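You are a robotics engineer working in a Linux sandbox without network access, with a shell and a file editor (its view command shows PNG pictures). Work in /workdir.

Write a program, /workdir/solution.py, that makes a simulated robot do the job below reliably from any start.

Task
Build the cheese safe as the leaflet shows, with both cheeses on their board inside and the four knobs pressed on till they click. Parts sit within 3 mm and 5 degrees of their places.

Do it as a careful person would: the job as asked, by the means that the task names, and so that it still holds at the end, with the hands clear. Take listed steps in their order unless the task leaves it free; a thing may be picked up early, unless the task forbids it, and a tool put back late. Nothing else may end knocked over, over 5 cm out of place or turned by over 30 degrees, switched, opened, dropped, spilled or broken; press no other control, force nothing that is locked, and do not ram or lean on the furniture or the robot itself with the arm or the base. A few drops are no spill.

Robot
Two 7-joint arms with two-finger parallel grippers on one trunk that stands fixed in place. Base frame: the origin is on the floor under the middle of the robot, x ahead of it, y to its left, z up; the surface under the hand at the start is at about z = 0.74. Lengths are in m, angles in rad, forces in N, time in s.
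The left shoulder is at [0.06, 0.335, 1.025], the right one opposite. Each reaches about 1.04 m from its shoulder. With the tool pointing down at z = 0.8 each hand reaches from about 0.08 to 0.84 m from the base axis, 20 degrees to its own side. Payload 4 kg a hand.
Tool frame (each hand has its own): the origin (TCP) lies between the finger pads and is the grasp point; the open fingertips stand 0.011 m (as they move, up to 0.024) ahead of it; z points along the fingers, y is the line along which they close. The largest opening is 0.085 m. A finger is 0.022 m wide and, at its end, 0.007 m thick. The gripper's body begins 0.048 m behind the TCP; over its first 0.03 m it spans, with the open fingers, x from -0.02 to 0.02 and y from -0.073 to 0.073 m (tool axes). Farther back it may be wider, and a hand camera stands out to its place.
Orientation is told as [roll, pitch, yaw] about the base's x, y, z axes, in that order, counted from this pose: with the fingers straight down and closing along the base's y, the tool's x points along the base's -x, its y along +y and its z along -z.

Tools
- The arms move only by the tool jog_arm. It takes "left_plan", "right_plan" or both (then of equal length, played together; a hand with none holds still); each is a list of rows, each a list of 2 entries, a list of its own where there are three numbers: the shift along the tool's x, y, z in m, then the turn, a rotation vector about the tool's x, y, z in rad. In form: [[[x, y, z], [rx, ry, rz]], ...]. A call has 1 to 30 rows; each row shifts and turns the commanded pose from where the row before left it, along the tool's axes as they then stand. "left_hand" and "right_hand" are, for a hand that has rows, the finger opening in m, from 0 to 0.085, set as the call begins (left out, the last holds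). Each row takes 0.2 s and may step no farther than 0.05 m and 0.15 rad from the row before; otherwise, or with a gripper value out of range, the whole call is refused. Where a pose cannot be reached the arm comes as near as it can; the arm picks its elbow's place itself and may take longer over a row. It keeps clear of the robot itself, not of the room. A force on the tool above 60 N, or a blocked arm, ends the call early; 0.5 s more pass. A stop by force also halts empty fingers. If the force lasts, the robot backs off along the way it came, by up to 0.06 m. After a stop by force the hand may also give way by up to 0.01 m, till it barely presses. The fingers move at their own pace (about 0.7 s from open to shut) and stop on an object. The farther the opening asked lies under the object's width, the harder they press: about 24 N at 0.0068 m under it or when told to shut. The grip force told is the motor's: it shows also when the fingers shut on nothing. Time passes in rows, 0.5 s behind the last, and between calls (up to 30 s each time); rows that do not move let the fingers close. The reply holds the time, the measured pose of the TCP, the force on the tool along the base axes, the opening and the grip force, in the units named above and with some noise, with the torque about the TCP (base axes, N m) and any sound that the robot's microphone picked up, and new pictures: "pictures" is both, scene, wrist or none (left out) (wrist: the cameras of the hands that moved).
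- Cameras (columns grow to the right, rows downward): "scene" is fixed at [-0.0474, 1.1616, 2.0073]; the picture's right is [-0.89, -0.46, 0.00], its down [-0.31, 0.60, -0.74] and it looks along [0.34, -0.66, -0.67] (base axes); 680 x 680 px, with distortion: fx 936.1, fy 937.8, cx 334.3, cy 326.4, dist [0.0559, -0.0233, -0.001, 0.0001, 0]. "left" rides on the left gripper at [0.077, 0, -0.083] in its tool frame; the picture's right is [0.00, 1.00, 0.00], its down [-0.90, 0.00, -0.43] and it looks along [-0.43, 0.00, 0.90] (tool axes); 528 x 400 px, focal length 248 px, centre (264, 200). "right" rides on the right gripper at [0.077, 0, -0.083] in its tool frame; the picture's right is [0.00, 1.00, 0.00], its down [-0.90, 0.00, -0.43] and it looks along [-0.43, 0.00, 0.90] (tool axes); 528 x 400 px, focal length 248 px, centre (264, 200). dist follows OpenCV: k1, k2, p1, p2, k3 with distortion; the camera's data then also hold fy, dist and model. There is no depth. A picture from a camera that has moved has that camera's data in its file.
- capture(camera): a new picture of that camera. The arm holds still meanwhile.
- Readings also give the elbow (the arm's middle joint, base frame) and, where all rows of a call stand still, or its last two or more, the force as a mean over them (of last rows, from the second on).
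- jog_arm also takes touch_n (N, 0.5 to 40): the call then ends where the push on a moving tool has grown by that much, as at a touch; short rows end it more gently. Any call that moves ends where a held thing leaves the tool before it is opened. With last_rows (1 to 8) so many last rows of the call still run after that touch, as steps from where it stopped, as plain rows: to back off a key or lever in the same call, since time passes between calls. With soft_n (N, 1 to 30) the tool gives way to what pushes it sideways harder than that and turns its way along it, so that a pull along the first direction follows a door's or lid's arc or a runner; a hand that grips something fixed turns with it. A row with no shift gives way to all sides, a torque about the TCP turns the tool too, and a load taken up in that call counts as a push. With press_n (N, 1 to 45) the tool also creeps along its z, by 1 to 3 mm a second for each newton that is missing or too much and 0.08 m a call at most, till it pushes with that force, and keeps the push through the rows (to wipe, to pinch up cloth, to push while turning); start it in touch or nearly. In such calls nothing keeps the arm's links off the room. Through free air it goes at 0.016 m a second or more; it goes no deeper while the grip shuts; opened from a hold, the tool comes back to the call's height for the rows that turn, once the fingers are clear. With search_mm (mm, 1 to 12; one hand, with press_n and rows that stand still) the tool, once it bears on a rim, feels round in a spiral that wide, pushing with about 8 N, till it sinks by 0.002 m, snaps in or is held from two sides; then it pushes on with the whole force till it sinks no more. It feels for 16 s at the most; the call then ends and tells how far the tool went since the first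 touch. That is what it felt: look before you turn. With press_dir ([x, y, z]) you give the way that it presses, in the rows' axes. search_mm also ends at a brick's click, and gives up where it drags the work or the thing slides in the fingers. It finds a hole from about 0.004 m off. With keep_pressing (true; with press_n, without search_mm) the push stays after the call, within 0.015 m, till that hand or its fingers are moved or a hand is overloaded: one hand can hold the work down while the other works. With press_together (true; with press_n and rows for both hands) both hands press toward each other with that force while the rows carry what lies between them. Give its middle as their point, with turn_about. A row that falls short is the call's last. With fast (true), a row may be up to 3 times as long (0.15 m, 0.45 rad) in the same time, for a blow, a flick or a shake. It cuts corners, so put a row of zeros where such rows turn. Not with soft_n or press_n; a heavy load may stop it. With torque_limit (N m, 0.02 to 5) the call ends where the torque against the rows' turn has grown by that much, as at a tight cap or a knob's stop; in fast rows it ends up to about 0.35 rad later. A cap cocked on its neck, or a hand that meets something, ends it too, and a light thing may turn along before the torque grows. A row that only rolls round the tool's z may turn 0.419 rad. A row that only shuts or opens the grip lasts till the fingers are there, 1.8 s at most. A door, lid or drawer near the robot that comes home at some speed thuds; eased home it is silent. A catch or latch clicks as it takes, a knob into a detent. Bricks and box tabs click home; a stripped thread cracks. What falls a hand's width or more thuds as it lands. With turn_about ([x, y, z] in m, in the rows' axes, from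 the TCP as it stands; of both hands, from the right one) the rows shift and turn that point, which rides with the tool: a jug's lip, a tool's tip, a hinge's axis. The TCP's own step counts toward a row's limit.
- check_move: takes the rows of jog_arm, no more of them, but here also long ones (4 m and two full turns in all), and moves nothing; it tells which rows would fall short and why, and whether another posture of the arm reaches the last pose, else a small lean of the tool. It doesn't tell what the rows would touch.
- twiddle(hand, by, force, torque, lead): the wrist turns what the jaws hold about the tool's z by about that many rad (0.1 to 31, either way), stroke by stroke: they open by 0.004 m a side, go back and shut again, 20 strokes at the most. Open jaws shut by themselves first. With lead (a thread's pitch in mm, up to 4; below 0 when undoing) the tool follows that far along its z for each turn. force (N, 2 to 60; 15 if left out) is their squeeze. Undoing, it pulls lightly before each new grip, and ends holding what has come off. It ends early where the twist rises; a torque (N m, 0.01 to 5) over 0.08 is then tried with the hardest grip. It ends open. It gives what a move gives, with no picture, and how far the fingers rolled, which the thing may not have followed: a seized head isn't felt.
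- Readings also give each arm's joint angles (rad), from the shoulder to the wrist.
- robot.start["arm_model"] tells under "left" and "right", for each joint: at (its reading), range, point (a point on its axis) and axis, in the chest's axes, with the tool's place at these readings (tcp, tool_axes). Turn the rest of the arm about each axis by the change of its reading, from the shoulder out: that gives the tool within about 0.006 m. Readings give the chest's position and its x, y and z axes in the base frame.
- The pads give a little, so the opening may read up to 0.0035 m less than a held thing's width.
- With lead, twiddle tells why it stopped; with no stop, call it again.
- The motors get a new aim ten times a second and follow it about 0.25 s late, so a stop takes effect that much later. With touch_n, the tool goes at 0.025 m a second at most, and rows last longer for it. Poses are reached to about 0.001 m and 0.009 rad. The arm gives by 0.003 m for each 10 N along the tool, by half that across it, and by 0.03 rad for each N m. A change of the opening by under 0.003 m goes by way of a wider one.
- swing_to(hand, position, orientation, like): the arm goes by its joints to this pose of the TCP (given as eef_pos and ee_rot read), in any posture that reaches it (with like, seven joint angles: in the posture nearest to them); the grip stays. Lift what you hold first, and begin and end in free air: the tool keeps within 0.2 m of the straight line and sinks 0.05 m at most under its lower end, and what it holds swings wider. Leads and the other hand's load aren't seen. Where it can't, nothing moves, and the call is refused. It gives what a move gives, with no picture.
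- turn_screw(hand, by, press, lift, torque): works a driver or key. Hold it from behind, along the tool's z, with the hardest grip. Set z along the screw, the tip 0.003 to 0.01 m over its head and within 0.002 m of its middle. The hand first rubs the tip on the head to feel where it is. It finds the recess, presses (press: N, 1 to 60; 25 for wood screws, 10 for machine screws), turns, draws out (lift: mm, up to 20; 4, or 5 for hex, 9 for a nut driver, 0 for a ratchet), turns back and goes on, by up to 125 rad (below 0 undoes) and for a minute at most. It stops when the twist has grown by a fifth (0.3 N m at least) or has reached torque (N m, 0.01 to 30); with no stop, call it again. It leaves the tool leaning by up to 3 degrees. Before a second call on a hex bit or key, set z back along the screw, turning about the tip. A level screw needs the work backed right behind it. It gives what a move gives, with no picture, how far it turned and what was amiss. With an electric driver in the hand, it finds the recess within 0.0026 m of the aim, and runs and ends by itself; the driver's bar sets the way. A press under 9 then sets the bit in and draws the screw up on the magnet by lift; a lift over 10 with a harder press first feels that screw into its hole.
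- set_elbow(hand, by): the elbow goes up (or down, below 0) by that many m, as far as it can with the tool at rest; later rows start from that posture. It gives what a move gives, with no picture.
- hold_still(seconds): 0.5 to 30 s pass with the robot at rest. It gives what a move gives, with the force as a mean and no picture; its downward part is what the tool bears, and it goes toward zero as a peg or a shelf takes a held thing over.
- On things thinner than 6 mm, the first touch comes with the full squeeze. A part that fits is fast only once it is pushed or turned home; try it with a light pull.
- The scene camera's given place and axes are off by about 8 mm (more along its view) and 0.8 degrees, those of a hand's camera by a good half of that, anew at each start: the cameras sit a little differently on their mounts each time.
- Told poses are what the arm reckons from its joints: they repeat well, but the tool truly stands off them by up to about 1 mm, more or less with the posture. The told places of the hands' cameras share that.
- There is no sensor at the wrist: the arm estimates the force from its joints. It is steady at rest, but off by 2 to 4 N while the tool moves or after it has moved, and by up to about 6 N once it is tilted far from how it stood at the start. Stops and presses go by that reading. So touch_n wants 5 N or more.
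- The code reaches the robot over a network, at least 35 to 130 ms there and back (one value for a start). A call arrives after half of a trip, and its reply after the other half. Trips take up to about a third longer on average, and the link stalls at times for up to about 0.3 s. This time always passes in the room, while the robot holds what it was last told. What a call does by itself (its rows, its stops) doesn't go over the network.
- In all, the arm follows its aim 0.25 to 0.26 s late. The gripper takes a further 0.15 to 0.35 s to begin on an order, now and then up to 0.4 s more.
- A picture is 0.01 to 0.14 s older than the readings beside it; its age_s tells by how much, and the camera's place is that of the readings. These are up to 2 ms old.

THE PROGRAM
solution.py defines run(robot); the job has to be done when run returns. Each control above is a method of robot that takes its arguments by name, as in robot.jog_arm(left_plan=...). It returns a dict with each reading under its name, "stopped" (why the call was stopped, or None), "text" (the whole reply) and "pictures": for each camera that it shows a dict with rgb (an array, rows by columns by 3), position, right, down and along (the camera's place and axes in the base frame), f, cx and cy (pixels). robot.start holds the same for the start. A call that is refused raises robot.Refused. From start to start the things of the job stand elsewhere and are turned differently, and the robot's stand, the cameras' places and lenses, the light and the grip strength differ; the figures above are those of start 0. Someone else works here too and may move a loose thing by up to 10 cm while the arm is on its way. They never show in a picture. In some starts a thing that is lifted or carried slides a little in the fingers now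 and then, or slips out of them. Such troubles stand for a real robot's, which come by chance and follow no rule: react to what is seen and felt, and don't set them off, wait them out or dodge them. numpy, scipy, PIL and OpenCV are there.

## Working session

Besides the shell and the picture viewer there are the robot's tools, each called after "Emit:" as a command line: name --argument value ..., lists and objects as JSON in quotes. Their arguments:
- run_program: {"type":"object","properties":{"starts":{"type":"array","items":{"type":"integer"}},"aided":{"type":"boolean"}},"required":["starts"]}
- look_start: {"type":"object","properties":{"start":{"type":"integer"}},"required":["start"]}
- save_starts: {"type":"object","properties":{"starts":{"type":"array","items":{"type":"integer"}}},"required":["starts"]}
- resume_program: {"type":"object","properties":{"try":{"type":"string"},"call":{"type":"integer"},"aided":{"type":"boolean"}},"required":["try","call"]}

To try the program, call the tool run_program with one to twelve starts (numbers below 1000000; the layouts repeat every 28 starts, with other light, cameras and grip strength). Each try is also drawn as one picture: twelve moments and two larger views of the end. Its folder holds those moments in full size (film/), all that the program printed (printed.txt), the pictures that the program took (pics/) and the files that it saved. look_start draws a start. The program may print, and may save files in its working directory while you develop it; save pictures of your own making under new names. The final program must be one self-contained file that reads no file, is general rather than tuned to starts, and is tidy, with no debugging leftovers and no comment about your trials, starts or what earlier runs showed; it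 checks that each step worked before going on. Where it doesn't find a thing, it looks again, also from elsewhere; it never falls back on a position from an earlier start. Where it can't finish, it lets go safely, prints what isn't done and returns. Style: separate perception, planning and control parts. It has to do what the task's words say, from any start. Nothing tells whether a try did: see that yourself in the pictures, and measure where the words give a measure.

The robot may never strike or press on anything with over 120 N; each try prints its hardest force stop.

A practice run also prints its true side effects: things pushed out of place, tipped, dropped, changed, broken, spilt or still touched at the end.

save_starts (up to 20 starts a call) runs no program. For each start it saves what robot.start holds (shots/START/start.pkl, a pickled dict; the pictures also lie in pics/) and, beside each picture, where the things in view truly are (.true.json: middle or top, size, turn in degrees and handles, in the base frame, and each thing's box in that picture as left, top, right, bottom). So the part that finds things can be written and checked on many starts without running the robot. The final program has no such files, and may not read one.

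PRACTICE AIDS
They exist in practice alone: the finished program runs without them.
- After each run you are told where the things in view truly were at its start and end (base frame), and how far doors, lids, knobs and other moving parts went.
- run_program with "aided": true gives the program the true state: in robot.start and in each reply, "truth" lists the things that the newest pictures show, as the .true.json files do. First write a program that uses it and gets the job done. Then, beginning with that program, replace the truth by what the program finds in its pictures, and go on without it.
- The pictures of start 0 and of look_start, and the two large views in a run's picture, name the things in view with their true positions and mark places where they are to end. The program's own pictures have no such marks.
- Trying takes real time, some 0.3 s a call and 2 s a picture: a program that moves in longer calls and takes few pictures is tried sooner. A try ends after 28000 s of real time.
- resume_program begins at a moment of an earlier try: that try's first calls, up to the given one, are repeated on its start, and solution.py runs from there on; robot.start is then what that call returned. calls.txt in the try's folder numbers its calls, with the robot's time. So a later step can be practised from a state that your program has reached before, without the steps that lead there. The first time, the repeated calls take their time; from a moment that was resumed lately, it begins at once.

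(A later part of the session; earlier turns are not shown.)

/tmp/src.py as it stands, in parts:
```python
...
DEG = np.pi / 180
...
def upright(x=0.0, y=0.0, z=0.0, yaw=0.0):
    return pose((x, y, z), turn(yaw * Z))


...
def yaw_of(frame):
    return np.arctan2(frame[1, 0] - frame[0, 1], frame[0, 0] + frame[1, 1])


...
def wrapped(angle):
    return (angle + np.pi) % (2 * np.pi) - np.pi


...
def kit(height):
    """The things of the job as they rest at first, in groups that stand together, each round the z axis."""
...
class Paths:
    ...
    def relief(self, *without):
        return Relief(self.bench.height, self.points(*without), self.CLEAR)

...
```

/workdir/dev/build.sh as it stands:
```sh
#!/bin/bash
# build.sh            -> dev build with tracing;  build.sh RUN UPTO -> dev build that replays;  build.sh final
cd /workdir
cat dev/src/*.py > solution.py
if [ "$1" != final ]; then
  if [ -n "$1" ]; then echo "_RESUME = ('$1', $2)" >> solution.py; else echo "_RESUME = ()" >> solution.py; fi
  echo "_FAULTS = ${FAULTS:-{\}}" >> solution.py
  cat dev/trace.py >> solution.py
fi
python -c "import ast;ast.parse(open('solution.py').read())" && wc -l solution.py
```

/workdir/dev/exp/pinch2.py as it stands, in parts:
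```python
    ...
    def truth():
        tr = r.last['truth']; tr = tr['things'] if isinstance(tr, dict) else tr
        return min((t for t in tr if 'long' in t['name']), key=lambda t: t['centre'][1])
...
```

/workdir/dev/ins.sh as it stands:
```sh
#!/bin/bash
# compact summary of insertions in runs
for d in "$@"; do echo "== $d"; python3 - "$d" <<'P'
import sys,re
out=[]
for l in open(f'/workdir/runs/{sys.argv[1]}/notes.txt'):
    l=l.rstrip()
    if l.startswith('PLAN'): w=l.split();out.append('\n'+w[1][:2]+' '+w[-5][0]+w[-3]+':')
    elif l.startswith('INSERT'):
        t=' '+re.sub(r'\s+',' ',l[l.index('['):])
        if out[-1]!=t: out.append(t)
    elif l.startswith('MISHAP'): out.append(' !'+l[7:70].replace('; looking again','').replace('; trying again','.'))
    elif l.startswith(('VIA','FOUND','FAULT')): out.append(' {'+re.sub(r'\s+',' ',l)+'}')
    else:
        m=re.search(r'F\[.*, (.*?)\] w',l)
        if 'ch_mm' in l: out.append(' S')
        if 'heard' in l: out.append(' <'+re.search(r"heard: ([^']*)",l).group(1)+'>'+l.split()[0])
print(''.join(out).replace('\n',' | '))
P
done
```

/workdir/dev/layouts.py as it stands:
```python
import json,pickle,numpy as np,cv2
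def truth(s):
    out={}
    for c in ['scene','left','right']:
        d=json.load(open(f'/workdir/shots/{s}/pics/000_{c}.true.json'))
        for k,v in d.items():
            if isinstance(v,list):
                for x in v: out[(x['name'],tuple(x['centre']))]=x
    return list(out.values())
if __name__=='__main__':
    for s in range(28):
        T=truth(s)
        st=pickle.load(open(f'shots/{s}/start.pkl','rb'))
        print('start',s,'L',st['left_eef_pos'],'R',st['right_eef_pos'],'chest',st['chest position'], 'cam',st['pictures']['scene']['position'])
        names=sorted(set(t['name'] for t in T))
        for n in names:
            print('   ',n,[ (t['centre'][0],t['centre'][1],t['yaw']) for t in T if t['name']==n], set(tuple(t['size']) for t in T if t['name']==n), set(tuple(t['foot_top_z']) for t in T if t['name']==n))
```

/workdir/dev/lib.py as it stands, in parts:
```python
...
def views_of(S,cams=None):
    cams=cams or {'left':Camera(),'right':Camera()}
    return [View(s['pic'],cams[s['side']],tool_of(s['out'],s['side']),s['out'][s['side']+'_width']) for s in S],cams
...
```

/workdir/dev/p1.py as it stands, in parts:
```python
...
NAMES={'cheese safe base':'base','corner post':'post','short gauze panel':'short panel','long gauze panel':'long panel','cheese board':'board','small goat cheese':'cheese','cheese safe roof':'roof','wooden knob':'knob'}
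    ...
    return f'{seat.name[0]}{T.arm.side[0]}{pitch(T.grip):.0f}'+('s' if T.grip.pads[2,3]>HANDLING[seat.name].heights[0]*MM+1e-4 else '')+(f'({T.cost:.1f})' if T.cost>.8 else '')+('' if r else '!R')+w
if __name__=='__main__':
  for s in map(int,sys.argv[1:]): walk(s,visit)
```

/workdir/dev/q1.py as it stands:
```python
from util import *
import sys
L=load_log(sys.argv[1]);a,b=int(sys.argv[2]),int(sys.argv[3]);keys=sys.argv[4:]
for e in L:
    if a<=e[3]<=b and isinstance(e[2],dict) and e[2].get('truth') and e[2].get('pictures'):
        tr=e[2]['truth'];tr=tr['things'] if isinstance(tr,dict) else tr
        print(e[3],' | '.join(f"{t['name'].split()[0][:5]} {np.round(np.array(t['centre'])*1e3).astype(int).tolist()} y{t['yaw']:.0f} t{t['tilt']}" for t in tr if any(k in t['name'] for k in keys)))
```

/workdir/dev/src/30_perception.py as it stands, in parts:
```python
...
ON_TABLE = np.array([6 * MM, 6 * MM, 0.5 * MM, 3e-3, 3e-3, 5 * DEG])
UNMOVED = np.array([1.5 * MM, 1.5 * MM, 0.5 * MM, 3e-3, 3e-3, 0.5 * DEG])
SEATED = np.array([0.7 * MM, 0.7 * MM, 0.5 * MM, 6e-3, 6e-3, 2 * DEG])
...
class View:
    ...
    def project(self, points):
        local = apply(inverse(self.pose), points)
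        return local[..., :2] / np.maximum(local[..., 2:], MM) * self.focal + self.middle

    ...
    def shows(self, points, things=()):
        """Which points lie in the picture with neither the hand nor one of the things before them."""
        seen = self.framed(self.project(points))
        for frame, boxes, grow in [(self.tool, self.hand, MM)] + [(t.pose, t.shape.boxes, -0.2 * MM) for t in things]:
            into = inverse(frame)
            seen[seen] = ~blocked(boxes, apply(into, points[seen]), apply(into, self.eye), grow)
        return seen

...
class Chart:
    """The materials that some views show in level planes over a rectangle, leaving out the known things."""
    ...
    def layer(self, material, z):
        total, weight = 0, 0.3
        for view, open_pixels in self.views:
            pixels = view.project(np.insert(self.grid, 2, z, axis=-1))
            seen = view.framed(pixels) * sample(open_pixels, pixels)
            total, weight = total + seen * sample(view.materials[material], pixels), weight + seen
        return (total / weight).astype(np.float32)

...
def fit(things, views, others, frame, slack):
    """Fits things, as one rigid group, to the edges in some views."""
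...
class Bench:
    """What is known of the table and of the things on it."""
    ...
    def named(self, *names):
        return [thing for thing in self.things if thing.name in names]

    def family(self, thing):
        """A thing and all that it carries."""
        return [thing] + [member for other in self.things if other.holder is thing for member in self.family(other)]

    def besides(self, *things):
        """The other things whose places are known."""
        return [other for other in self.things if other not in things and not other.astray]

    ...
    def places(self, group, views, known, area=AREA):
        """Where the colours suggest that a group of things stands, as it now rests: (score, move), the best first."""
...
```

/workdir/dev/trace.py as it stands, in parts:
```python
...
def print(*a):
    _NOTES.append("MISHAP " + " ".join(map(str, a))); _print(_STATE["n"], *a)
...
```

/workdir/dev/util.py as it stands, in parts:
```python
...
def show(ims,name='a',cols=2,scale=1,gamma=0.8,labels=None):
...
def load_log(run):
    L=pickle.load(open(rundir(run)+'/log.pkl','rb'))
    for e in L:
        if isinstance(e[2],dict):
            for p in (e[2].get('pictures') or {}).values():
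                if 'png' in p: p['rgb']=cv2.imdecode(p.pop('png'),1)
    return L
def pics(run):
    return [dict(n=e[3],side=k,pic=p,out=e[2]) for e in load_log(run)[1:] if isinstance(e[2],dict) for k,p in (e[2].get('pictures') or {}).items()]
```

```bash
cd /workdir; dev/build.sh
```

```text
2318 solution.py
```

Emit:
run_program --starts '[113,120,127,129,130,131,136,138,112,114,115,116]' --aided true

```text
start 113: the program ran to its end; ended at 911 s after 317 calls; force stops 0; side effects: none; picture: runs/025_start113/film.png
truly, at the start (base frame, m): cheese safe base middle [0.692, -0.174, 0.757], turned 10.0 degrees; corner post middle [0.575, 0.221, 0.811], turned -90.0 degrees; corner post middle [0.575, 0.171, 0.811], turned -90.0 degrees; corner post middle [0.575, 0.121, 0.811], turned -90.0 degrees; corner post middle [0.574, 0.071, 0.811], turned -90.0 degrees; short gauze panel middle [0.694, -0.398, 0.792], turned -98.0 degrees; short gauze panel middle [0.734, -0.404, 0.792], turned -98.0 degrees; long gauze panel middle [0.774, -0.41, 0.792], turned -98.0 degrees; long gauze panel middle [0.813, -0.415, 0.792], turned -98.0 degrees; cheese board middle [0.509, -0.167, 0.758], turned 95.0 degrees; small goat cheese middle [0.722, -0.646, 0.755], turned 20.0 degrees; small goat cheese middle [0.505, -0.384, 0.755], turned -161.0 degrees; cheese safe roof middle [0.698, 0.089, 0.761], turned -89.0 degrees; wooden knob middle [0.578, -0.049, 0.753], turned 71.0 degrees; wooden knob middle [0.813, 0.046, 0.753], turned -4.0 degrees; wooden knob middle [0.497, 0.102, 0.753], turned 6.0 degrees
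truly, at the end (base frame, m): cheese safe base middle [0.625, -0.19, 0.757], turned 10.0 degrees; corner post middle [0.537, -0.149, 0.817], turned -80.0 degrees; corner post middle [0.556, -0.259, 0.816], turned 10.0 degrees; corner post middle [0.695, -0.121, 0.816], turned -170.0 degrees; short gauze panel middle [0.547, -0.204, 0.813], turned -80.0 degrees; long gauze panel middle [0.635, -0.245, 0.813], turned -170.0 degrees; cheese board middle [0.624, -0.192, 0.787], turned 10.0 degrees; cheese safe roof middle [0.626, -0.19, 0.88], turned -170.0 degrees; wooden knob middle [0.556, -0.259, 0.882], turned -23.0 degrees; wooden knob middle [0.537, -0.149, 0.882], turned -54.0 degrees; wooden knob middle [0.714, -0.231, 0.882], turned -14.0 degrees; wooden knob middle [0.695, -0.121, 0.882], turned -145.0 degrees
144 the short panel doesn't go in; trying again
160 the short panel needs a closer look; looking again
317 the cheese safe is built
317 calls 317 real 834 cpu 121

start 120: the program ran to its end; ended at 958 s after 312 calls; force stops 0; side effects: none; picture: runs/025_start120/film.png
truly, at the start (base frame, m): cheese safe base middle [0.673, -0.156, 0.757], turned -91.0 degrees; corner post middle [0.525, 0.181, 0.811], turned -105.0 degrees; corner post middle [0.513, 0.133, 0.811], turned -105.0 degrees; corner post middle [0.5, 0.085, 0.811], turned -105.0 degrees; corner post middle [0.487, 0.036, 0.811], turned -105.0 degrees; short gauze panel middle [0.604, -0.41, 0.792], turned -82.0 degrees; short gauze panel middle [0.644, -0.405, 0.792], turned -82.0 degrees; long gauze panel middle [0.683, -0.399, 0.792], turned -82.0 degrees; long gauze panel middle [0.723, -0.394, 0.792], turned -82.0 degrees; cheese board middle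 [0.495, -0.381, 0.758], turned -49.0 degrees; small goat cheese middle [0.503, -0.559, 0.755], turned -130.0 degrees; small goat cheese middle [0.76, -0.574, 0.755], turned -43.0 degrees; cheese safe roof middle [0.699, 0.084, 0.761], turned 86.0 degrees; wooden knob middle [0.618, 0.243, 0.753], turned -179.0 degrees; wooden knob middle [0.815, 0.19, 0.753], turned -3.0 degrees; wooden knob middle [0.744, 0.318, 0.753], turned 67.0 degrees
truly, at the end (base frame, m): cheese safe base middle [0.673, -0.156, 0.757], turned -91.0 degrees; corner post middle [0.73, -0.077, 0.816], turned 179.0 degrees; corner post middle [0.618, -0.075, 0.816], turned -91.0 degrees; corner post middle [0.616, -0.236, 0.816], turned -1.0 degrees; short gauze panel middle [0.674, -0.076, 0.813], turned -1.0 degrees; short gauze panel middle [0.672, -0.236, 0.813], turned 0.0 degrees; long gauze panel middle [0.729, -0.156, 0.813], turned -91.0 degrees; long gauze panel middle [0.617, -0.157, 0.813], turned 89.0 degrees; cheese board middle [0.674, -0.157, 0.787], turned -91.0 degrees; small goat cheese middle [0.673, -0.123, 0.793], turned -25.0 degrees; small goat cheese middle [0.673, -0.191, 0.793], turned 46.0 degrees; cheese safe roof middle [0.674, -0.157, 0.88], turned 89.0 degrees; wooden knob middle [0.73, -0.077, 0.882], turned 136.0 degrees; wooden knob middle [0.618, -0.076, 0.883], turned -40.0 degrees
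264 the knob can't be put in; looking again
311 not found: knob
312 not in place: knob, knob
312 calls 312 real 785 cpu 115

start 127: the program ran to its end; ended at 864 s after 299 calls; force stops 0; side effects: none; picture: runs/025_start127/film.png
truly, at the start (base frame, m): cheese safe base middle [0.54, -0.134, 0.757], turned 179.0 degrees; corner post middle [0.539, 0.235, 0.811], turned -104.0 degrees; corner post middle [0.528, 0.187, 0.811], turned -104.0 degrees; corner post middle [0.516, 0.138, 0.811], turned -104.0 degrees; corner post middle [0.504, 0.09, 0.811], turned -104.0 degrees; short gauze panel middle [0.704, -0.302, 0.792], turned -88.0 degrees; short gauze panel middle [0.744, -0.301, 0.792], turned -88.0 degrees; long gauze panel middle [0.784, -0.299, 0.792], turned -88.0 degrees; long gauze panel middle [0.824, -0.298, 0.792], turned -88.0 degrees; cheese board middle [0.764, -0.109, 0.758], turned 93.0 degrees; small goat cheese middle [0.565, -0.519, 0.755], turned -94.0 degrees; small goat cheese middle [0.564, -0.33, 0.755], turned -118.0 degrees; cheese safe roof middle [0.691, 0.111, 0.761], turned -107.0 degrees; wooden knob middle [0.865, 0.219, 0.753], turned 35.0 degrees; wooden knob middle [0.573, 0.36, 0.753], turned 81.0 degrees; wooden knob middle [0.562, 0.405, 0.753], turned 151.0 degrees
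truly, at the end (base frame, m): cheese safe base middle [0.54, -0.134, 0.757], turned 179.0 degrees; corner post middle [0.459, -0.189, 0.817], turned -1.0 degrees; long gauze panel middle [0.54, -0.19, 0.813], turned 179.0 degrees; cheese board middle [0.541, -0.134, 0.787], turned 179.0 degrees; small goat cheese middle [0.506, -0.133, 0.793], turned -104.0 degrees; cheese safe roof middle [0.54, -0.134, 0.88], turned 179.0 degrees; wooden knob middle [0.459, -0.189, 0.882], turned -56.0 degrees; wooden knob middle [0.619, -0.192, 0.882], turned 80.0 degrees; wooden knob middle [0.461, -0.077, 0.882], turned 89.0 degrees; wooden knob middle [0.622, -0.08, 0.882], turned -99.0 degrees
20 the board isn't where it was; looking again
299 the cheese safe is built
299 calls 299 real 761 cpu 104

start 129: the program ran to its end; ended at 771 s after 282 calls; force stops 0; side effects: none; picture: runs/025_start129/film.png
truly, at the start (base frame, m): cheese safe base middle [0.709, -0.176, 0.757], turned 4.0 degrees; corner post middle [0.534, 0.129, 0.811], turned -90.0 degrees; corner post middle [0.534, 0.079, 0.811], turned -90.0 degrees; corner post middle [0.534, 0.029, 0.811], turned -90.0 degrees; corner post middle [0.534, -0.021, 0.811], turned -90.0 degrees; short gauze panel middle [0.62, -0.427, 0.792], turned -77.0 degrees; short gauze panel middle [0.659, -0.419, 0.792], turned -77.0 degrees; long gauze panel middle [0.698, -0.41, 0.792], turned -77.0 degrees; long gauze panel middle [0.737, -0.401, 0.792], turned -77.0 degrees; cheese board middle [0.528, -0.163, 0.758], turned 91.0 degrees; small goat cheese middle [0.737, -0.567, 0.755], turned -57.0 degrees; small goat cheese middle [0.831, -0.529, 0.755], turned -38.0 degrees; cheese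 safe roof middle [0.665, 0.074, 0.761], turned -93.0 degrees; wooden knob middle [0.76, 0.272, 0.753], turned -99.0 degrees; wooden knob middle [0.568, 0.216, 0.753], turned 15.0 degrees; wooden knob middle [0.785, -0.023, 0.753], turned -2.0 degrees
truly, at the end (base frame, m): cheese safe base middle [0.633, -0.195, 0.757], turned 4.0 degrees; corner post middle [0.709, -0.134, 0.816], turned -176.0 degrees; corner post middle [0.549, -0.145, 0.817], turned -86.0 degrees; corner post middle [0.557, -0.257, 0.816], turned 4.0 degrees; short gauze panel middle [0.713, -0.19, 0.813], turned 94.0 degrees; short gauze panel middle [0.553, -0.202, 0.813], turned 94.0 degrees; long gauze panel middle [0.637, -0.252, 0.813], turned 4.0 degrees; long gauze panel middle [0.629, -0.139, 0.813], turned 4.0 degrees; cheese board middle [0.632, -0.197, 0.787], turned 4.0 degrees; small goat cheese middle [0.665, -0.195, 0.793], turned -68.0 degrees; small goat cheese middle [0.598, -0.199, 0.793], turned -4.0 degrees; cheese safe roof middle [0.633, -0.196, 0.88], turned -176.0 degrees; wooden knob middle [0.549, -0.145, 0.882], turned 174.0 degrees; wooden knob middle [0.717, -0.246, 0.882], turned -26.0 degrees; wooden knob middle [0.709, -0.134, 0.882], turned -43.0 degrees; wooden knob middle [0.557, -0.257, 0.882], turned -36.0 degrees
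282 the cheese safe is built
282 calls 282 real 663 cpu 71

start 130: the program ran to its end; ended at 886 s after 297 calls; force stops 0; side effects: none; picture: runs/025_start130/film.png
truly, at the start (base frame, m): cheese safe base middle [0.677, -0.069, 0.757], turned -88.0 degrees; corner post middle [0.52, 0.288, 0.811], turned -79.0 degrees; corner post middle [0.529, 0.239, 0.811], turned -79.0 degrees; corner post middle [0.539, 0.19, 0.811], turned -79.0 degrees; corner post middle [0.548, 0.141, 0.811], turned -79.0 degrees; short gauze panel middle [0.625, -0.283, 0.792], turned -95.0 degrees; short gauze panel middle [0.665, -0.286, 0.792], turned -95.0 degrees; long gauze panel middle [0.705, -0.29, 0.792], turned -95.0 degrees; long gauze panel middle [0.745, -0.293, 0.792], turned -95.0 degrees; cheese board middle [0.498, -0.229, 0.758], turned -33.0 degrees; small goat cheese middle [0.623, -0.456, 0.755], turned 47.0 degrees; small goat cheese middle [0.834, -0.409, 0.755], turned 145.0 degrees; cheese safe roof middle [0.756, 0.147, 0.761], turned 174.0 degrees; wooden knob middle [0.578, 0.463, 0.753], turned 2.0 degrees; wooden knob middle [0.612, 0.324, 0.753], turned 10.0 degrees; wooden knob middle [0.705, 0.266, 0.753], turned 32.0 degrees
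truly, at the end (base frame, m): cheese safe base middle [0.677, -0.069, 0.757], turned -88.0 degrees; corner post middle [0.731, 0.014, 0.816], turned -178.0 degrees; corner post middle [0.619, 0.009, 0.817], turned -88.0 degrees; corner post middle [0.624, -0.151, 0.816], turned 2.0 degrees; short gauze panel middle [0.675, 0.012, 0.813], turned 2.0 degrees; long gauze panel middle [0.621, -0.071, 0.813], turned -88.0 degrees; cheese safe roof middle [0.678, -0.069, 0.88], turned 92.0 degrees; wooden knob middle [0.731, 0.014, 0.882], turned -10.0 degrees; wooden knob middle [0.736, -0.146, 0.882], turned -34.0 degrees; wooden knob middle [0.619, 0.008, 0.882], turned 18.0 degrees; wooden knob middle [0.624, -0.151, 0.882], turned 162.0 degrees
197 the right arm was stopped on its way; looking again
297 the cheese safe is built
297 calls 297 real 731 cpu 96

start 131: the program ran to its end; ended at 395 s after 93 calls; force stops 0; side effects: none; picture: runs/025_start131/film.png
truly, at the start (base frame, m): cheese safe base middle [0.561, -0.161, 0.757], turned -78.0 degrees; corner post middle [0.506, 0.17, 0.811], turned -84.0 degrees; corner post middle [0.511, 0.121, 0.811], turned -84.0 degrees; corner post middle [0.517, 0.071, 0.811], turned -84.0 degrees; corner post middle [0.522, 0.021, 0.811], turned -84.0 degrees; short gauze panel middle [0.705, -0.371, 0.792], turned -90.0 degrees; short gauze panel middle [0.745, -0.371, 0.792], turned -90.0 degrees; long gauze panel middle [0.785, -0.371, 0.792], turned -90.0 degrees; long gauze panel middle [0.825, -0.37, 0.792], turned -90.0 degrees; cheese board middle [0.727, -0.556, 0.758], turned 71.0 degrees; small goat cheese middle [0.893, -0.439, 0.755], turned -25.0 degrees; small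 goat cheese middle [0.603, -0.551, 0.755], turned -111.0 degrees; cheese safe roof middle [0.74, 0.11, 0.761], turned 112.0 degrees; wooden knob middle [0.64, 0.374, 0.753], turned -168.0 degrees; wooden knob middle [0.758, 0.321, 0.753], turned -28.0 degrees; wooden knob middle [0.588, 0.296, 0.753], turned 173.0 degrees
truly, at the end (base frame, m): cheese safe base middle [0.561, -0.161, 0.757], turned -78.0 degrees; corner post middle [0.506, 0.17, 0.811], turned -84.0 degrees; corner post middle [0.511, 0.121, 0.811], turned -84.0 degrees; corner post middle [0.517, 0.071, 0.811], turned -84.0 degrees; corner post middle [0.522, 0.021, 0.811], turned -84.0 degrees; short gauze panel middle [0.667, -0.371, 0.792], turned -89.0 degrees; short gauze panel middle [0.707, -0.371, 0.792], turned -89.0 degrees; long gauze panel middle [0.748, -0.371, 0.792], turned -89.0 degrees; long gauze panel middle [0.788, -0.37, 0.792], turned -89.0 degrees; cheese board middle [0.563, -0.161, 0.787], turned 102.0 degrees; small goat cheese middle [0.893, -0.439, 0.755], turned -25.0 degrees; small goat cheese middle [0.569, -0.193, 0.793], turned -9.0 degrees; cheese safe roof middle [0.74, 0.11, 0.761], turned 112.0 degrees; wooden knob middle [0.64, 0.374, 0.753], turned -168.0 degrees; wooden knob middle [0.758, 0.321, 0.753], turned -28.0 degrees; wooden knob middle [0.588, 0.296, 0.753], turned 173.0 degrees
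55 no cheese can be brought to its place; looking again
55 no cheese can be brought to its place; looking again
55 no cheese can be brought to its place; looking again
55 no cheese can be brought to its place; looking again
74 no cheese can be brought to its place; looking again
74 no cheese can be brought to its place; looking again
74 no cheese can be brought to its place; looking again
92 no cheese can be brought to its place; looking again
92 no cheese can be brought to its place; looking again
92 giving up on a cheese
93 not in place: cheese, post, post, post, post, short panel, short panel, long panel, long panel, roof, knob, knob, knob, knob
93 calls 93 real 279 cpu 43

start 136: the program ran to its end; ended at 1025 s after 352 calls; force stops 0; side effects: none; picture: runs/025_start136/film.png
truly, at the start (base frame, m): cheese safe base middle [0.748, -0.147, 0.757], turned -170.0 degrees; corner post middle [0.558, 0.106, 0.811], turned -108.0 degrees; corner post middle [0.543, 0.058, 0.811], turned -108.0 degrees; corner post middle [0.528, 0.011, 0.811], turned -108.0 degrees; corner post middle [0.513, -0.037, 0.811], turned -108.0 degrees; short gauze panel middle [0.628, -0.361, 0.792], turned -115.0 degrees; short gauze panel middle [0.665, -0.378, 0.792], turned -115.0 degrees; long gauze panel middle [0.701, -0.395, 0.792], turned -115.0 degrees; long gauze panel middle [0.737, -0.413, 0.792], turned -115.0 degrees; cheese board middle [0.551, -0.164, 0.758], turned -70.0 degrees; small goat cheese middle [0.529, -0.424, 0.755], turned -52.0 degrees; small goat cheese middle [0.729, -0.595, 0.755], turned 171.0 degrees; cheese safe roof middle [0.736, 0.121, 0.761], turned 97.0 degrees; wooden knob middle [0.927, 0.076, 0.753],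 turned -50.0 degrees; wooden knob middle [0.789, 0.297, 0.753], turned -97.0 degrees; wooden knob middle [0.748, 0.305, 0.753], turned 89.0 degrees
truly, at the end (base frame, m): cheese safe base middle [0.623, -0.179, 0.757], turned -170.0 degrees; corner post middle [0.692, -0.11, 0.816], turned -170.0 degrees; corner post middle [0.535, -0.138, 0.817], turned -80.0 degrees; corner post middle [0.554, -0.248, 0.816], turned 10.0 degrees; short gauze panel middle [0.544, -0.193, 0.813], turned -80.0 degrees; long gauze panel middle [0.633, -0.234, 0.813], turned -170.0 degrees; long gauze panel middle [0.613, -0.124, 0.813], turned -170.0 degrees; cheese board middle [0.622, -0.18, 0.787], turned 10.0 degrees; cheese safe roof middle [0.623, -0.179, 0.88], turned 10.0 degrees; wooden knob middle [0.535, -0.138, 0.882], turned -25.0 degrees; wooden knob middle [0.692, -0.11, 0.882], turned -132.0 degrees; wooden knob middle [0.554, -0.248, 0.882], turned 9.0 degrees; wooden knob middle [0.711, -0.22, 0.882], turned -123.0 degrees
255 the knob fell out of the fingers; looking again
283 the knob isn't to be made out in the hand; trying again
352 the cheese safe is built
352 calls 352 real 804 cpu 107

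start 138: the program ran to its end; ended at 816 s after 195 calls; force stops 0; side effects: none; picture: runs/025_start138/film.png
truly, at the start (base frame, m): cheese safe base middle [0.629, -0.154, 0.757], turned -178.0 degrees; corner post middle [0.459, 0.173, 0.811], turned -65.0 degrees; corner post middle [0.48, 0.128, 0.811], turned -65.0 degrees; corner post middle [0.502, 0.082, 0.811], turned -65.0 degrees; corner post middle [0.523, 0.037, 0.811], turned -65.0 degrees; short gauze panel middle [0.643, -0.344, 0.792], turned -110.0 degrees; short gauze panel middle [0.68, -0.357, 0.792], turned -110.0 degrees; long gauze panel middle [0.718, -0.371, 0.792], turned -110.0 degrees; long gauze panel middle [0.756, -0.385, 0.792], turned -110.0 degrees; cheese board middle [0.509, -0.411, 0.758], turned -32.0 degrees; small goat cheese middle [0.636, -0.534, 0.755], turned 43.0 degrees; small goat cheese middle [0.919, -0.537, 0.755], turned -139.0 degrees; cheese safe roof middle [0.711, 0.142, 0.761], turned -149.0 degrees; wooden knob middle [0.596, 0.304, 0.753], turned -3.0 degrees; wooden knob middle [0.524, 0.268, 0.753], turned -39.0 degrees; wooden knob middle [0.738, 0.372, 0.753], turned 26.0 degrees
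truly, at the end (base frame, m): cheese safe base middle [0.629, -0.154, 0.757], turned -178.0 degrees; corner post middle [0.49, 0.149, 0.811], turned -62.0 degrees; corner post middle [0.514, 0.105, 0.811], turned -62.0 degrees; corner post middle [0.538, 0.061, 0.811], turned -62.0 degrees; corner post middle [0.562, 0.017, 0.811], turned -64.0 degrees; short gauze panel middle [0.643, -0.344, 0.792], turned -110.0 degrees; short gauze panel middle [0.68, -0.357, 0.792], turned -110.0 degrees; long gauze panel middle [0.718, -0.371, 0.792], turned -110.0 degrees; long gauze panel middle [0.756, -0.385, 0.792], turned -110.0 degrees; cheese board middle [0.63, -0.154, 0.787], turned 2.0 degrees; small goat cheese middle [0.663, -0.152, 0.793], turned 75.0 degrees; small goat cheese middle [0.922, -0.544, 0.755], turned -144.0 degrees; cheese safe roof middle [0.711, 0.142, 0.761], turned -149.0 degrees; wooden knob middle [0.596, 0.304, 0.753], turned -3.0 degrees; wooden knob middle [0.524, 0.268, 0.753], turned -39.0 degrees; wooden knob middle [0.738, 0.372, 0.753], turned 26.0 degrees
55 the cheese fell out of the fingers; looking again
78 the cheese isn't where it was; looking again
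147 the cheese isn't where it was; looking again
194 not found: cheese
195 not in place: cheese, post, post, post, post, short panel, short panel, long panel, long panel, roof, knob, knob, knob, knob
195 calls 195 real 642 cpu 136

start 112: the program ran to its end; ended at 1070 s after 339 calls; force stops 0; side effects: none; picture: runs/025_start112/film.png
truly, at the start (base frame, m): cheese safe base middle [0.496, -0.152, 0.757], turned -88.0 degrees; corner post middle [0.493, 0.169, 0.811], turned -94.0 degrees; corner post middle [0.489, 0.119, 0.811], turned -94.0 degrees; corner post middle [0.486, 0.069, 0.811], turned -94.0 degrees; corner post middle [0.483, 0.019, 0.811], turned -94.0 degrees; short gauze panel middle [0.561, -0.377, 0.792], turned -95.0 degrees; short gauze panel middle [0.601, -0.381, 0.792], turned -95.0 degrees; long gauze panel middle [0.641, -0.384, 0.792], turned -95.0 degrees; long gauze panel middle [0.681, -0.388, 0.792], turned -95.0 degrees; cheese board middle [0.66, -0.07, 0.758], turned 85.0 degrees; small goat cheese middle [0.845, -0.498, 0.755], turned 128.0 degrees; small goat cheese middle [0.7, -0.565, 0.755], turned 81.0 degrees; cheese safe roof middle [0.643, 0.126, 0.761], turned -85.0 degrees; wooden knob middle [0.852, 0.199, 0.753], turned -37.0 degrees; wooden knob middle [0.755, 0.292, 0.753], turned 162.0 degrees; wooden knob middle [0.653, 0.399, 0.753], turned -153.0 degrees
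truly, at the end (base frame, m): cheese safe base middle [0.496, -0.152, 0.757], turned -88.0 degrees; corner post middle [0.555, -0.23, 0.816], turned 92.0 degrees; corner post middle [0.549, -0.07, 0.816], turned -178.0 degrees; corner post middle [0.438, -0.074, 0.816], turned -88.0 degrees; corner post middle [0.443, -0.234, 0.816], turned 2.0 degrees; short gauze panel middle [0.499, -0.231, 0.813], turned -178.0 degrees; long gauze panel middle [0.552, -0.15, 0.813], turned -88.0 degrees; long gauze panel middle [0.44, -0.153, 0.813], turned -88.0 degrees; cheese board middle [0.497, -0.151, 0.787], turned 92.0 degrees; small goat cheese middle [0.499, -0.186, 0.793], turned 173.0 degrees; cheese safe roof middle [0.496, -0.152, 0.88], turned -88.0 degrees; wooden knob middle [0.443, -0.234, 0.882], turned -6.0 degrees; wooden knob middle [0.695, 0.119, 0.751], turned 53.0 degrees; wooden knob middle [0.549, -0.07, 0.882], turned 119.0 degrees; wooden knob middle [0.555, -0.23, 0.882], turned 74.0 degrees
273 the knob fell out of the fingers; looking again
302 no knob can be brought to its place; looking again
302 no knob can be brought to its place; looking again
302 no knob can be brought to its place; looking again
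302 no knob can be brought to its place; looking again
320 no knob can be brought to its place; looking again
320 no knob can be brought to its place; looking again
320 no knob can be brought to its place; looking again
338 no knob can be brought to its place; looking again
338 no knob can be brought to its place; looking again
338 giving up on a knob
339 not in place: knob
339 calls 339 real 932 cpu 141

start 114: the program ran to its end; ended at 777 s after 276 calls; force stops 0; side effects: none; picture: runs/025_start114/film.png
truly, at the start (base frame, m): cheese safe base middle [0.612, -0.201, 0.757], turned -149.0 degrees; corner post middle [0.509, 0.12, 0.811], turned -96.0 degrees; corner post middle [0.503, 0.071, 0.811], turned -96.0 degrees; corner post middle [0.498, 0.021, 0.811], turned -96.0 degrees; corner post middle [0.493, -0.029, 0.811], turned -96.0 degrees; short gauze panel middle [0.595, -0.438, 0.792], turned -89.0 degrees; short gauze panel middle [0.635, -0.437, 0.792], turned -89.0 degrees; long gauze panel middle [0.675, -0.437, 0.792], turned -89.0 degrees; long gauze panel middle [0.715, -0.437, 0.792], turned -89.0 degrees; cheese board middle [0.479, -0.502, 0.758], turned -44.0 degrees; small goat cheese middle [0.648, -0.64, 0.755], turned 114.0 degrees; small goat cheese middle [0.455, -0.37, 0.755], turned 135.0 degrees; cheese safe roof middle [0.719, 0.06, 0.761], turned -81.0 degrees; wooden knob middle [0.409, 0.039, 0.753], turned 75.0 degrees; wooden knob middle [0.673, 0.203, 0.753], turned 47.0 degrees; wooden knob middle [0.867, 0.132, 0.753], turned -115.0 degrees
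truly, at the end (base frame, m): cheese safe base middle [0.612, -0.201, 0.757], turned -149.0 degrees; corner post middle [0.515, -0.195, 0.817], turned -58.0 degrees; corner post middle [0.573, -0.291, 0.816], turned 32.0 degrees; short gauze panel middle [0.544, -0.243, 0.813], turned -59.0 degrees; long gauze panel middle [0.641, -0.248, 0.813], turned 31.0 degrees; long gauze panel middle [0.583, -0.153, 0.813], turned 31.0 degrees; cheese board middle [0.613, -0.201, 0.787], turned 31.0 degrees; small goat cheese middle [0.584, -0.219, 0.793], turned 161.0 degrees; cheese safe roof middle [0.613, -0.201, 0.88], turned -149.0 degrees; wooden knob middle [0.71, -0.207, 0.882], turned 46.0 degrees; wooden knob middle [0.652, -0.112, 0.882], turned 19.0 degrees; wooden knob middle [0.515, -0.195, 0.882], turned -144.0 degrees; wooden knob middle [0.573, -0.291, 0.882], turned -164.0 degrees
276 the cheese safe is built
276 calls 276 real 648 cpu 78

start 115: the program ran to its end; ended at 2063 s after 756 calls; force stops 0; side effects: none; picture: runs/025_start115/film.png
truly, at the start (base frame, m): cheese safe base middle [0.617, -0.151, 0.757], turned -87.0 degrees; corner post middle [0.444, 0.149, 0.811], turned -76.0 degrees; corner post middle [0.456, 0.1, 0.811], turned -76.0 degrees; corner post middle [0.468, 0.052, 0.811], turned -76.0 degrees; corner post middle [0.48, 0.003, 0.811], turned -76.0 degrees; short gauze panel middle [0.54, -0.364, 0.792], turned -93.0 degrees; short gauze panel middle [0.58, -0.366, 0.792], turned -93.0 degrees; long gauze panel middle [0.62, -0.368, 0.792], turned -93.0 degrees; long gauze panel middle [0.659, -0.37, 0.792], turned -93.0 degrees; cheese board middle [0.427, -0.319, 0.758], turned 152.0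 degrees; small goat cheese middle [0.556, -0.559, 0.755], turned 3.0 degrees; small goat cheese middle [0.771, -0.558, 0.755], turned -121.0 degrees; cheese safe roof middle [0.632, 0.138, 0.761], turned -78.0 degrees; wooden knob middle [0.452, 0.292, 0.753], turned 76.0 degrees; wooden knob middle [0.471, 0.211, 0.753], turned -70.0 degrees; wooden knob middle [0.636, 0.363, 0.753], turned -140.0 degrees
truly, at the end (base frame, m): cheese safe base middle [0.617, -0.151, 0.757], turned -87.0 degrees; corner post middle [0.565, -0.234, 0.816], turned -87.0 degrees; corner post middle [0.558, -0.073, 0.816], turned -177.0 degrees; corner post middle [0.677, -0.228, 0.816], turned -177.0 degrees; corner post middle [0.67, -0.068, 0.816], turned -88.0 degrees; short gauze panel middle [0.621, -0.23, 0.813], turned 3.0 degrees; short gauze panel middle [0.54, -0.364, 0.792], turned 87.0 degrees; long gauze panel middle [0.62, -0.368, 0.792], turned -93.0 degrees; long gauze panel middle [0.66, -0.37, 0.792], turned -93.0 degrees; cheese board middle [0.618, -0.15, 0.787], turned 93.0 degrees; small goat cheese middle [0.62, -0.184, 0.793], turned 92.0 degrees; small goat cheese middle [0.617, -0.117, 0.793], turned -13.0 degrees; cheese safe roof middle [0.632, 0.138, 0.761], turned -78.0 degrees; wooden knob middle [0.452, 0.292, 0.753], turned 76.0 degrees; wooden knob middle [0.471, 0.211, 0.753], turned -70.0 degrees; wooden knob middle [0.636, 0.363, 0.753], turned -140.0 degrees
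70 the hand met something at the post; looking again
122 the post needs a closer look; looking again
188 the short panel caught on a post; trying again
197 the short panel caught on a post; trying again
207 the short panel caught on a post; trying again
223 the short panel can't be put in; looking again
248 the short panel caught on a post; trying again
257 the short panel caught on a post; trying again
267 the short panel caught on a post; trying again
285 the short panel can't be put in; looking again
312 the short panel caught on a post; trying again
321 the short panel caught on a post; trying again
330 the short panel caught on a post; trying again
345 the short panel can't be put in; looking again
370 the short panel caught on a post; trying again
379 the short panel caught on a post; trying again
388 the short panel caught on a post; trying again
402 the short panel can't be put in; looking again
449 the short panel caught on a post; trying again
458 the short panel caught on a post; trying again
469 the short panel caught on a post; trying again
484 the short panel can't be put in; looking again
512 the short panel caught on a post; trying again
521 the short panel caught on a post; trying again
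531 the short panel caught on a post; trying again
546 the short panel can't be put in; looking again
573 the short panel caught on a post; trying again
582 the short panel caught on a post; trying again
591 the short panel caught on a post; trying again
605 the short panel can't be put in; looking again
651 the short panel caught on a post; trying again
660 the short panel caught on a post; trying again
669 the short panel caught on a post; trying again
685 the short panel doesn't go in; trying again
691 the right arm was stopped on its way; trying again
702 the short panel doesn't go in; trying again
706 the short panel can't be put in; looking again
755 not found: short panel
756 not in place: short panel, long panel, long panel, roof, knob, knob, knob, knob
756 calls 756 real 1656 cpu 202

start 116: the program ran to its end; ended at 1284 s after 356 calls; force stops 0; side effects: none; picture: runs/025_start116/film.png
truly, at the start (base frame, m): cheese safe base middle [0.493, -0.034, 0.757], turned 5.0 degrees; corner post middle [0.494, 0.304, 0.811], turned -115.0 degrees; corner post middle [0.473, 0.259, 0.811], turned -115.0 degrees; corner post middle [0.452, 0.214, 0.811], turned -115.0 degrees; corner post middle [0.431, 0.168, 0.811], turned -115.0 degrees; short gauze panel middle [0.599, -0.247, 0.792], turned -79.0 degrees; short gauze panel middle [0.638, -0.239, 0.792], turned -79.0 degrees; long gauze panel middle [0.678, -0.231, 0.792], turned -79.0 degrees; long gauze panel middle [0.717, -0.224, 0.792], turned -79.0 degrees; cheese board middle [0.478, -0.283, 0.758], turned -138.0 degrees; small goat cheese middle [0.617, -0.5, 0.755], turned -75.0 degrees; small goat cheese middle [0.614, -0.383, 0.755], turned 4.0 degrees; cheese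 safe roof middle [0.637, 0.251, 0.761], turned -91.0 degrees; wooden knob middle [0.773, 0.468, 0.753], turned -56.0 degrees; wooden knob middle [0.423, 0.392, 0.753], turned 165.0 degrees; wooden knob middle [0.787, 0.37, 0.753], turned 156.0 degrees
truly, at the end (base frame, m): cheese safe base middle [0.493, -0.034, 0.757], turned 5.0 degrees; corner post middle [0.408, 0.015, 0.816], turned -85.0 degrees; corner post middle [0.417, -0.097, 0.816], turned 5.0 degrees; short gauze panel middle [0.413, -0.042, 0.813], turned 95.0 degrees; long gauze panel middle [0.498, -0.091, 0.813], turned 5.0 degrees; cheese board middle [0.493, -0.034, 0.787], turned -175.0 degrees; small goat cheese middle [0.459, -0.037, 0.793], turned 83.0 degrees; cheese safe roof middle [0.493, -0.035, 0.88], turned -175.0 degrees; wooden knob middle [0.773, 0.468, 0.753], turned -56.0 degrees; wooden knob middle [0.568, 0.028, 0.882], turned 124.0 degrees; wooden knob middle [0.637, 0.336, 0.751], turned 93.0 degrees; wooden knob middle [0.577, -0.084, 0.882], turned 18.0 degrees
34 the cheese isn't where it was; looking again
284 the knob fell out of the fingers; looking again
302 the left arm can't reach there; looking again
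302 the left arm can't reach there; looking again
302 the left arm can't reach there; looking again
319 no long panel can be brought to its place; looking again
319 no long panel can be brought to its place; looking again
319 no long panel can be brought to its place; looking again
337 no long panel can be brought to its place; looking again
337 no long panel can be brought to its place; looking again
337 no long panel can be brought to its place; looking again
355 no long panel can be brought to its place; looking again
355 no long panel can be brought to its place; looking again
355 giving up on a long panel
356 not in place: long panel, knob, knob
356 calls 356 real 1109 cpu 262
```

```bash
cd /workdir
dev/ins.sh 025_start115 | cut -c1-900; sed -n '/^64 /,/^73 /p' runs/025_start115/notes.txt | cut -c1-170; cd dev; python q1.py 025_start115 1 2 post;  python q1.py 025_start115 66 71 post; python q1.py 025_start115 160 162 post
```

```text
== 025_start115
 | bo r0: [0.6 0.5 0.4] | ch r0: [-0.6 -0.6 0.6] | ch r5: [0.4 0.3 0.2] | po r0: !the hand met something at the post {FOUND post True [0.457 0.103 0.812] tilt 0 fallen False holder post rack} | po r0: [0.6 0.3 0.8] | po r0: [0.3 0.6 1.1] | po r0: [-0.1 0.4 1. ] !the post needs a closer look {FOUND post True [ 0.566 -0.233 0.818] tilt 0 fallen False holder base} | po r0: [-0.6 -0.4 -0.2] | sh r0: [ 0. -0. -0.3] | sh r0: !the short panel caught on a post. !the short panel caught on a post. !the short panel caught on a post. [ 0.5 -0.6 -0. ] !the short panel can't be put in {FOUND short panel True [ 0.54 -0.364 0.793] tilt 0 fallen False holder panel rack} | sh r0: !the short panel caught on a post. !the short panel caught on a post. !the short panel caught on a post. S [-3.9 -0.4 0.3] !the short panel can't be put in {FOUND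 short panel True [ 0.539 -0.362 0.793] tilt 3 fallen False holder 
64 jog r t223 r7 p[0.6171, -0.1181, 0.9919] F[0.2, 0.8, 0.5] w0.0665 g0.0 q3 -0.45   
65 swi r t225 r0 p[0.4822, 0.0578, 0.992] F[0.6, -0.1, 2.2] w0.0665 g0.0 q3 -0.02   
66 jog r t226 r1 p[0.4818, 0.058, 0.991] F[0.6, 0.8, 1.5] w0.0364 g0.1 q3 -0.03 _hand=0.036  
67 jog r t230 r3 p[0.4823, 0.0574, 0.9252] F[-0.5, 1.0, 1.0] w0.0364 g0.1 q3 -0.04 uch_n=12 wrist  
     fit post rack+4 v1 0.43/453 d[-1.5  0.1  0.1] r[ 0. -1.  0.]
     fit post rack+4 v1 0.43/459 d[-1.7  0.1 -0.1] r[ 0. -0.  0.]
     fit post+0 v1 0.43/102 d[-0.  -0.1 -0. ] r[-1. -0.  3.]
     fit post+0 v1 0.58/141 d[-7.4  1.4 -3.3] r[-6.  7.  0.]
68 jog r t231 r1 p[0.4893, 0.0555, 0.9016] F[-0.5, 1.4, 1.2] w0.0364 g0.1 q3 -0.04   
69 jog r t232 r3 p[0.4899, 0.0563, 0.8987] F[-0.6, 1.3, 1.3] w0.0364 g0.0 q3 -0.04 uch_n=10 wrist stopped in row 1 (right hand): TOUCH 
70 jog r t234 r3 p[0.4891, 0.0562, 0.9832] F[-0.7, 1.5, 1.3] w0.0364 g0.1 q3 -0.05   
MISHAP the hand met something at the post; looking again
71 jog r t234 r1 p[0.4888, 0.0556, 0.9912] F[-0.2, 1.7, 0.2] w0.0364 g0.1 q3 -0.05   
72 swi r t239 r0 p[0.3602, -0.5601, 1.0798] F[-0.2, 1.8, 0.9] w0.0364 g0.1 q3 0.04   
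73 jog l t243 r16 p[0.5386, 0.0551, 1.0812] F[2.5, 0.7, 0.3] w0.0852 g0.0 q3 -0.40 _hand=0.085  
67 corne [444, 149, 811] y-76 t0 | corne [456, 100, 811] y-76 t0 | corne [468, 52, 811] y-76 t0 | corne [480, 3, 811] y-76 t0
69 corne [444, 149, 811] y-76 t0 | corne [456, 100, 811] y-76 t0 | corne [468, 52, 811] y-76 t0 | corne [480, 3, 811] y-76 t0
160 corne [565, -234, 816] y-87 t0 | corne [558, -74, 816] y-177 t0 | corne [677, -228, 816] y-177 t0 | corne [669, -68, 816] y-87 t0
161 corne [565, -234, 816] y-87 t0 | corne [558, -74, 816] y-177 t0 | corne [677, -228, 816] y-177 t0 | corne [669, -68, 816] y-87 t0
162 corne [565, -234, 816] y-87 t0 | corne [558, -74, 816] y-177 t0 | corne [677, -228, 816] y-177 t0 | corne [669, -68, 816] y-87 t0
```

```bash
cd /workdir/dev; cat t2.py | head -40; cat > d1.py <<'E'
# offline discover on logged surveys, compared with the truth at the start
from lib import *
import sys
from p1 import NAMES
def truth_of(run):
    o=load_log(run)[0][2];tr=o.get('truth')
    if tr: return tr['things'] if isinstance(tr,dict) else tr
    return truth(int(run.split('start')[1])%28)
def discover(run):
    S=pics(run)[:8];views,cams=views_of(S);B=Bench();missing=B.discover(views);return B,views,missing
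def report(run,B,views,missing):
    out=[]
    for t in truth_of(run):
        n=NAMES[t['name']];c=np.array(t['centre']);m=min(B.named(n),key=lambda x:np.linalg.norm(x.centre-c),default=None)
        if m is None: out.append(n+' none');continue
        d=np.linalg.norm((m.centre-c)[:2])*1e3;s=m.shape.symmetry;a=abs(wrapped(s*(yaw_of(m.pose)-t['yaw']*DEG)))/max(s,1)/DEG
        if d>3 or a>3: out.append(f'{n} {d:.0f}mm {a:.0f}deg')
    sup=' '.join(f"{t.name[:2]}{fit(B.family(t),views,B.besides(*B.family(t)),t.pose,UNMOVED).support*100:.0f}" for t in B.things if not t.holder)
    print(run,missing,out,sup,flush=True)
if __name__=='__main__':
    for run in sys.argv[1:]: report(run,*discover(run))
E
export OMP_NUM_THREADS=1; (python d1.py 025_start{112,113,114,115,116,120} > /tmp/a.txt & python d1.py 025_start{127,129,130,131,136,138} > /tmp/b.txt; wait); cat /tmp/a.txt /tmp/b.txt
```

```text
from lib import *
import lib,sys
LOG=[]
lib._log=lambda n,sc,f,m:LOG.append(f'{n} {sc:.2f}/{f.support:.2f}')
lib._log2=lambda x:LOG.append(str([float(a) for a in x]))
lib._log3=lambda c,g,si:print('   cal',(c.mount[:3,3]*1e3).round(1),(turn_vector(c.mount[:3,:3])*1e3).round(1),[round(float(x[2,3]*1e3),1) for x in g],len(si))
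ims=[];import pickle
for r in [RUNS[int(i)] for i in sys.argv[1:]]:
    V,cams=views_of(pics(r));t0=time.time();B=Bench();LOG.clear();print(r)
    miss=B.discover(V);T=truth(int(r.split('start')[1])%28);err=[]
    for t in T:
        c=min(B.things,key=lambda x:np.linalg.norm(x.centre-t['centre']));s=c.shape.symmetry
        err.append((np.linalg.norm((c.centre-t['centre'])[:2])*1e3,abs(wrapped((yaw_of(c.pose)-t['yaw']*DEG)*s))/max(s,1)/DEG))
    print('  ',miss,'max err',np.max(err,axis=0).round(1),'h',round(B.height,4),'table',B.outline.min(0).round(2),B.outline.max(0).round(2),round(time.time()-t0,1));print('  ',', '.join(l for l in LOG if l[0]=='[' or 'leaf' in l))
    pickle.dump(([(t.name,t.pose) for t in B.things],B.outline),open(f'/tmp/bench_{r}.pkl','wb'))
025_start112 [] [] ba74 ro83 pa74 bo81 po74 le70 ch71 ch69 kn86 kn88 kn88 kn86
025_start113 [] [] ba77 ro81 pa70 bo71 po65 le83 ch66 ch65 kn87 kn85 kn83 kn84
025_start114 [] [] ba76 ro79 pa73 bo81 po75 le69 ch69 ch64 kn87 kn88 kn93 kn95
025_start115 [] ['post 14mm 85deg', 'post 10mm 85deg', 'post 5mm 5deg', 'post 3mm 5deg', 'roof 4mm 0deg', 'knob 3mm 0deg', 'knob 3mm 0deg', 'knob 3mm 0deg'] ba82 ro89 pa75 bo83 po50 le77 ch78 ch78 kn92 kn91 kn91 kn93
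025_start116 [] [] ba74 ro78 pa69 bo71 po72 le78 ch68 ch67 kn86 kn82 kn81 kn82
025_start120 ['post rack'] ['post none', 'post none', 'post none', 'post none', 'knob 3mm 0deg'] ba60 ro68 pa65 bo61 le65 ch64 ch56 kn89 kn87 kn86 kn58
025_start127 [] [] ba77 ro80 pa71 bo80 po70 le80 ch77 ch67 kn85 kn87 kn86 kn86
025_start129 [] ['cheese 4mm 0deg', 'cheese 4mm 0deg'] ba57 ro68 pa74 bo65 po60 le67 ch71 ch62 kn86 kn85 kn89 kn65
025_start130 [] [] ba70 ro70 pa68 bo74 po63 le57 ch75 ch65 kn84 kn83 kn81 kn85
025_start131 [] [] ba77 ro82 pa68 bo72 po80 le80 ch67 ch79 kn95 kn93 kn91 kn95
025_start136 ['post rack'] ['post none', 'post none', 'post none', 'post none', 'knob 3mm 0deg'] ba71 ro81 pa72 bo68 le74 ch69 ch62 kn87 kn88 kn90 kn87
025_start138 [] [] ba76 ro81 pa73 bo79 po75 le60 ch71 ch75 kn82 kn85 kn85 kn85
```

```bash
cd /workdir/dev; cat > d2.py <<'E'
from d1 import *
ims=[]
for run in sys.argv[1:]:
    B,views,_=discover(run);group=kit(B.height)[4];known=[t for t in B.things if t.name in('base','roof','panel rack','short panel','long panel','board')]
    P=[t for t in truth_of(run) if 'post' in t['name']];c=np.mean([t['centre'] for t in P],0);print(run,c.round(3),P[0]['yaw'])
    for score,move in B.places(group,views,known)[:4]:
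        moved=[t.moved(move) for t in group];slack=np.maximum(ON_TABLE,np.r_[moved[0].shape.size[:2]/20,np.zeros(4)])
        f=fit(moved,views,known,upright(*moved[0].centre,yaw_of(moved[0].pose)),slack);e=f.change@move
        print(f'  {score:.2f}',move[:2,3].round(3),round(yaw_of(move)/DEG),f'-> {f.support:.2f}',e[:2,3].round(3),round(yaw_of(e)/DEG))
    ch=Chart(views,c[:2]-0.15,c[:2]+0.15,known)
    for m,z in(('grey',B.height+.024),('green',B.height+.114)): ims.append(np.repeat((ch.layer(m,z)*255)[...,None],3,2).astype(np.uint8))
    v=max(views,key=lambda v:v.shows(np.array([t['centre'] for t in P])).sum()-np.linalg.norm(v.eye-c));u=np.clip(v.project(c).astype(int),100,v.size-100);ims.append(cv2.resize(v.rgb[u[1]-100:u[1]+100,u[0]-100:u[0]+100].astype(np.uint8),(100,100)))
show(ims,cols=3,scale=2.5,gamma=.8)
E
OMP_NUM_THREADS=1 python d2.py 025_start{115,120,136}
```

```text
025_start115 [0.462 0.076 0.811] -76.0
  0.34 [0.478 0.081] 102 -> 0.49 [0.469 0.08 ] 99
  0.26 [0.487 0.036] 102 -> 0.51 [0.475 0.03 ] 104
  0.25 [ 0.916 -0.804] 0 -> 0.16 [ 0.936 -0.801] 0
  0.23 [0.469 0.129] 102 -> 0.37 [0.46 0.13] 107
025_start120 [0.506 0.109 0.811] -105.0
  0.31 [0.523 0.105] 78 -> 0.39 [0.52  0.105] 75
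  0.24 [0.511 0.06 ] 72 -> 0.26 [0.512 0.071] 75
  0.22 [0.535 0.153] 78 -> 0.33 [0.533 0.153] 75
  0.16 [0.496 0.012] 72 -> 0.21 [0.498 0.029] 74
025_start136 [0.536 0.034 0.811] -108.0
  0.32 [ 0.91  -0.807] 0 -> 0.13 [ 0.904 -0.802] 0
  0.30 [ 0.679 -0.807] 0 -> 0.10 [ 0.663 -0.802] 0
  0.29 [ 0.853 -0.807] 0 -> 0.10 [ 0.872 -0.802] 0
  0.29 [ 0.76  -0.807] 0 -> 0.08 [ 0.754 -0.802] 0
```

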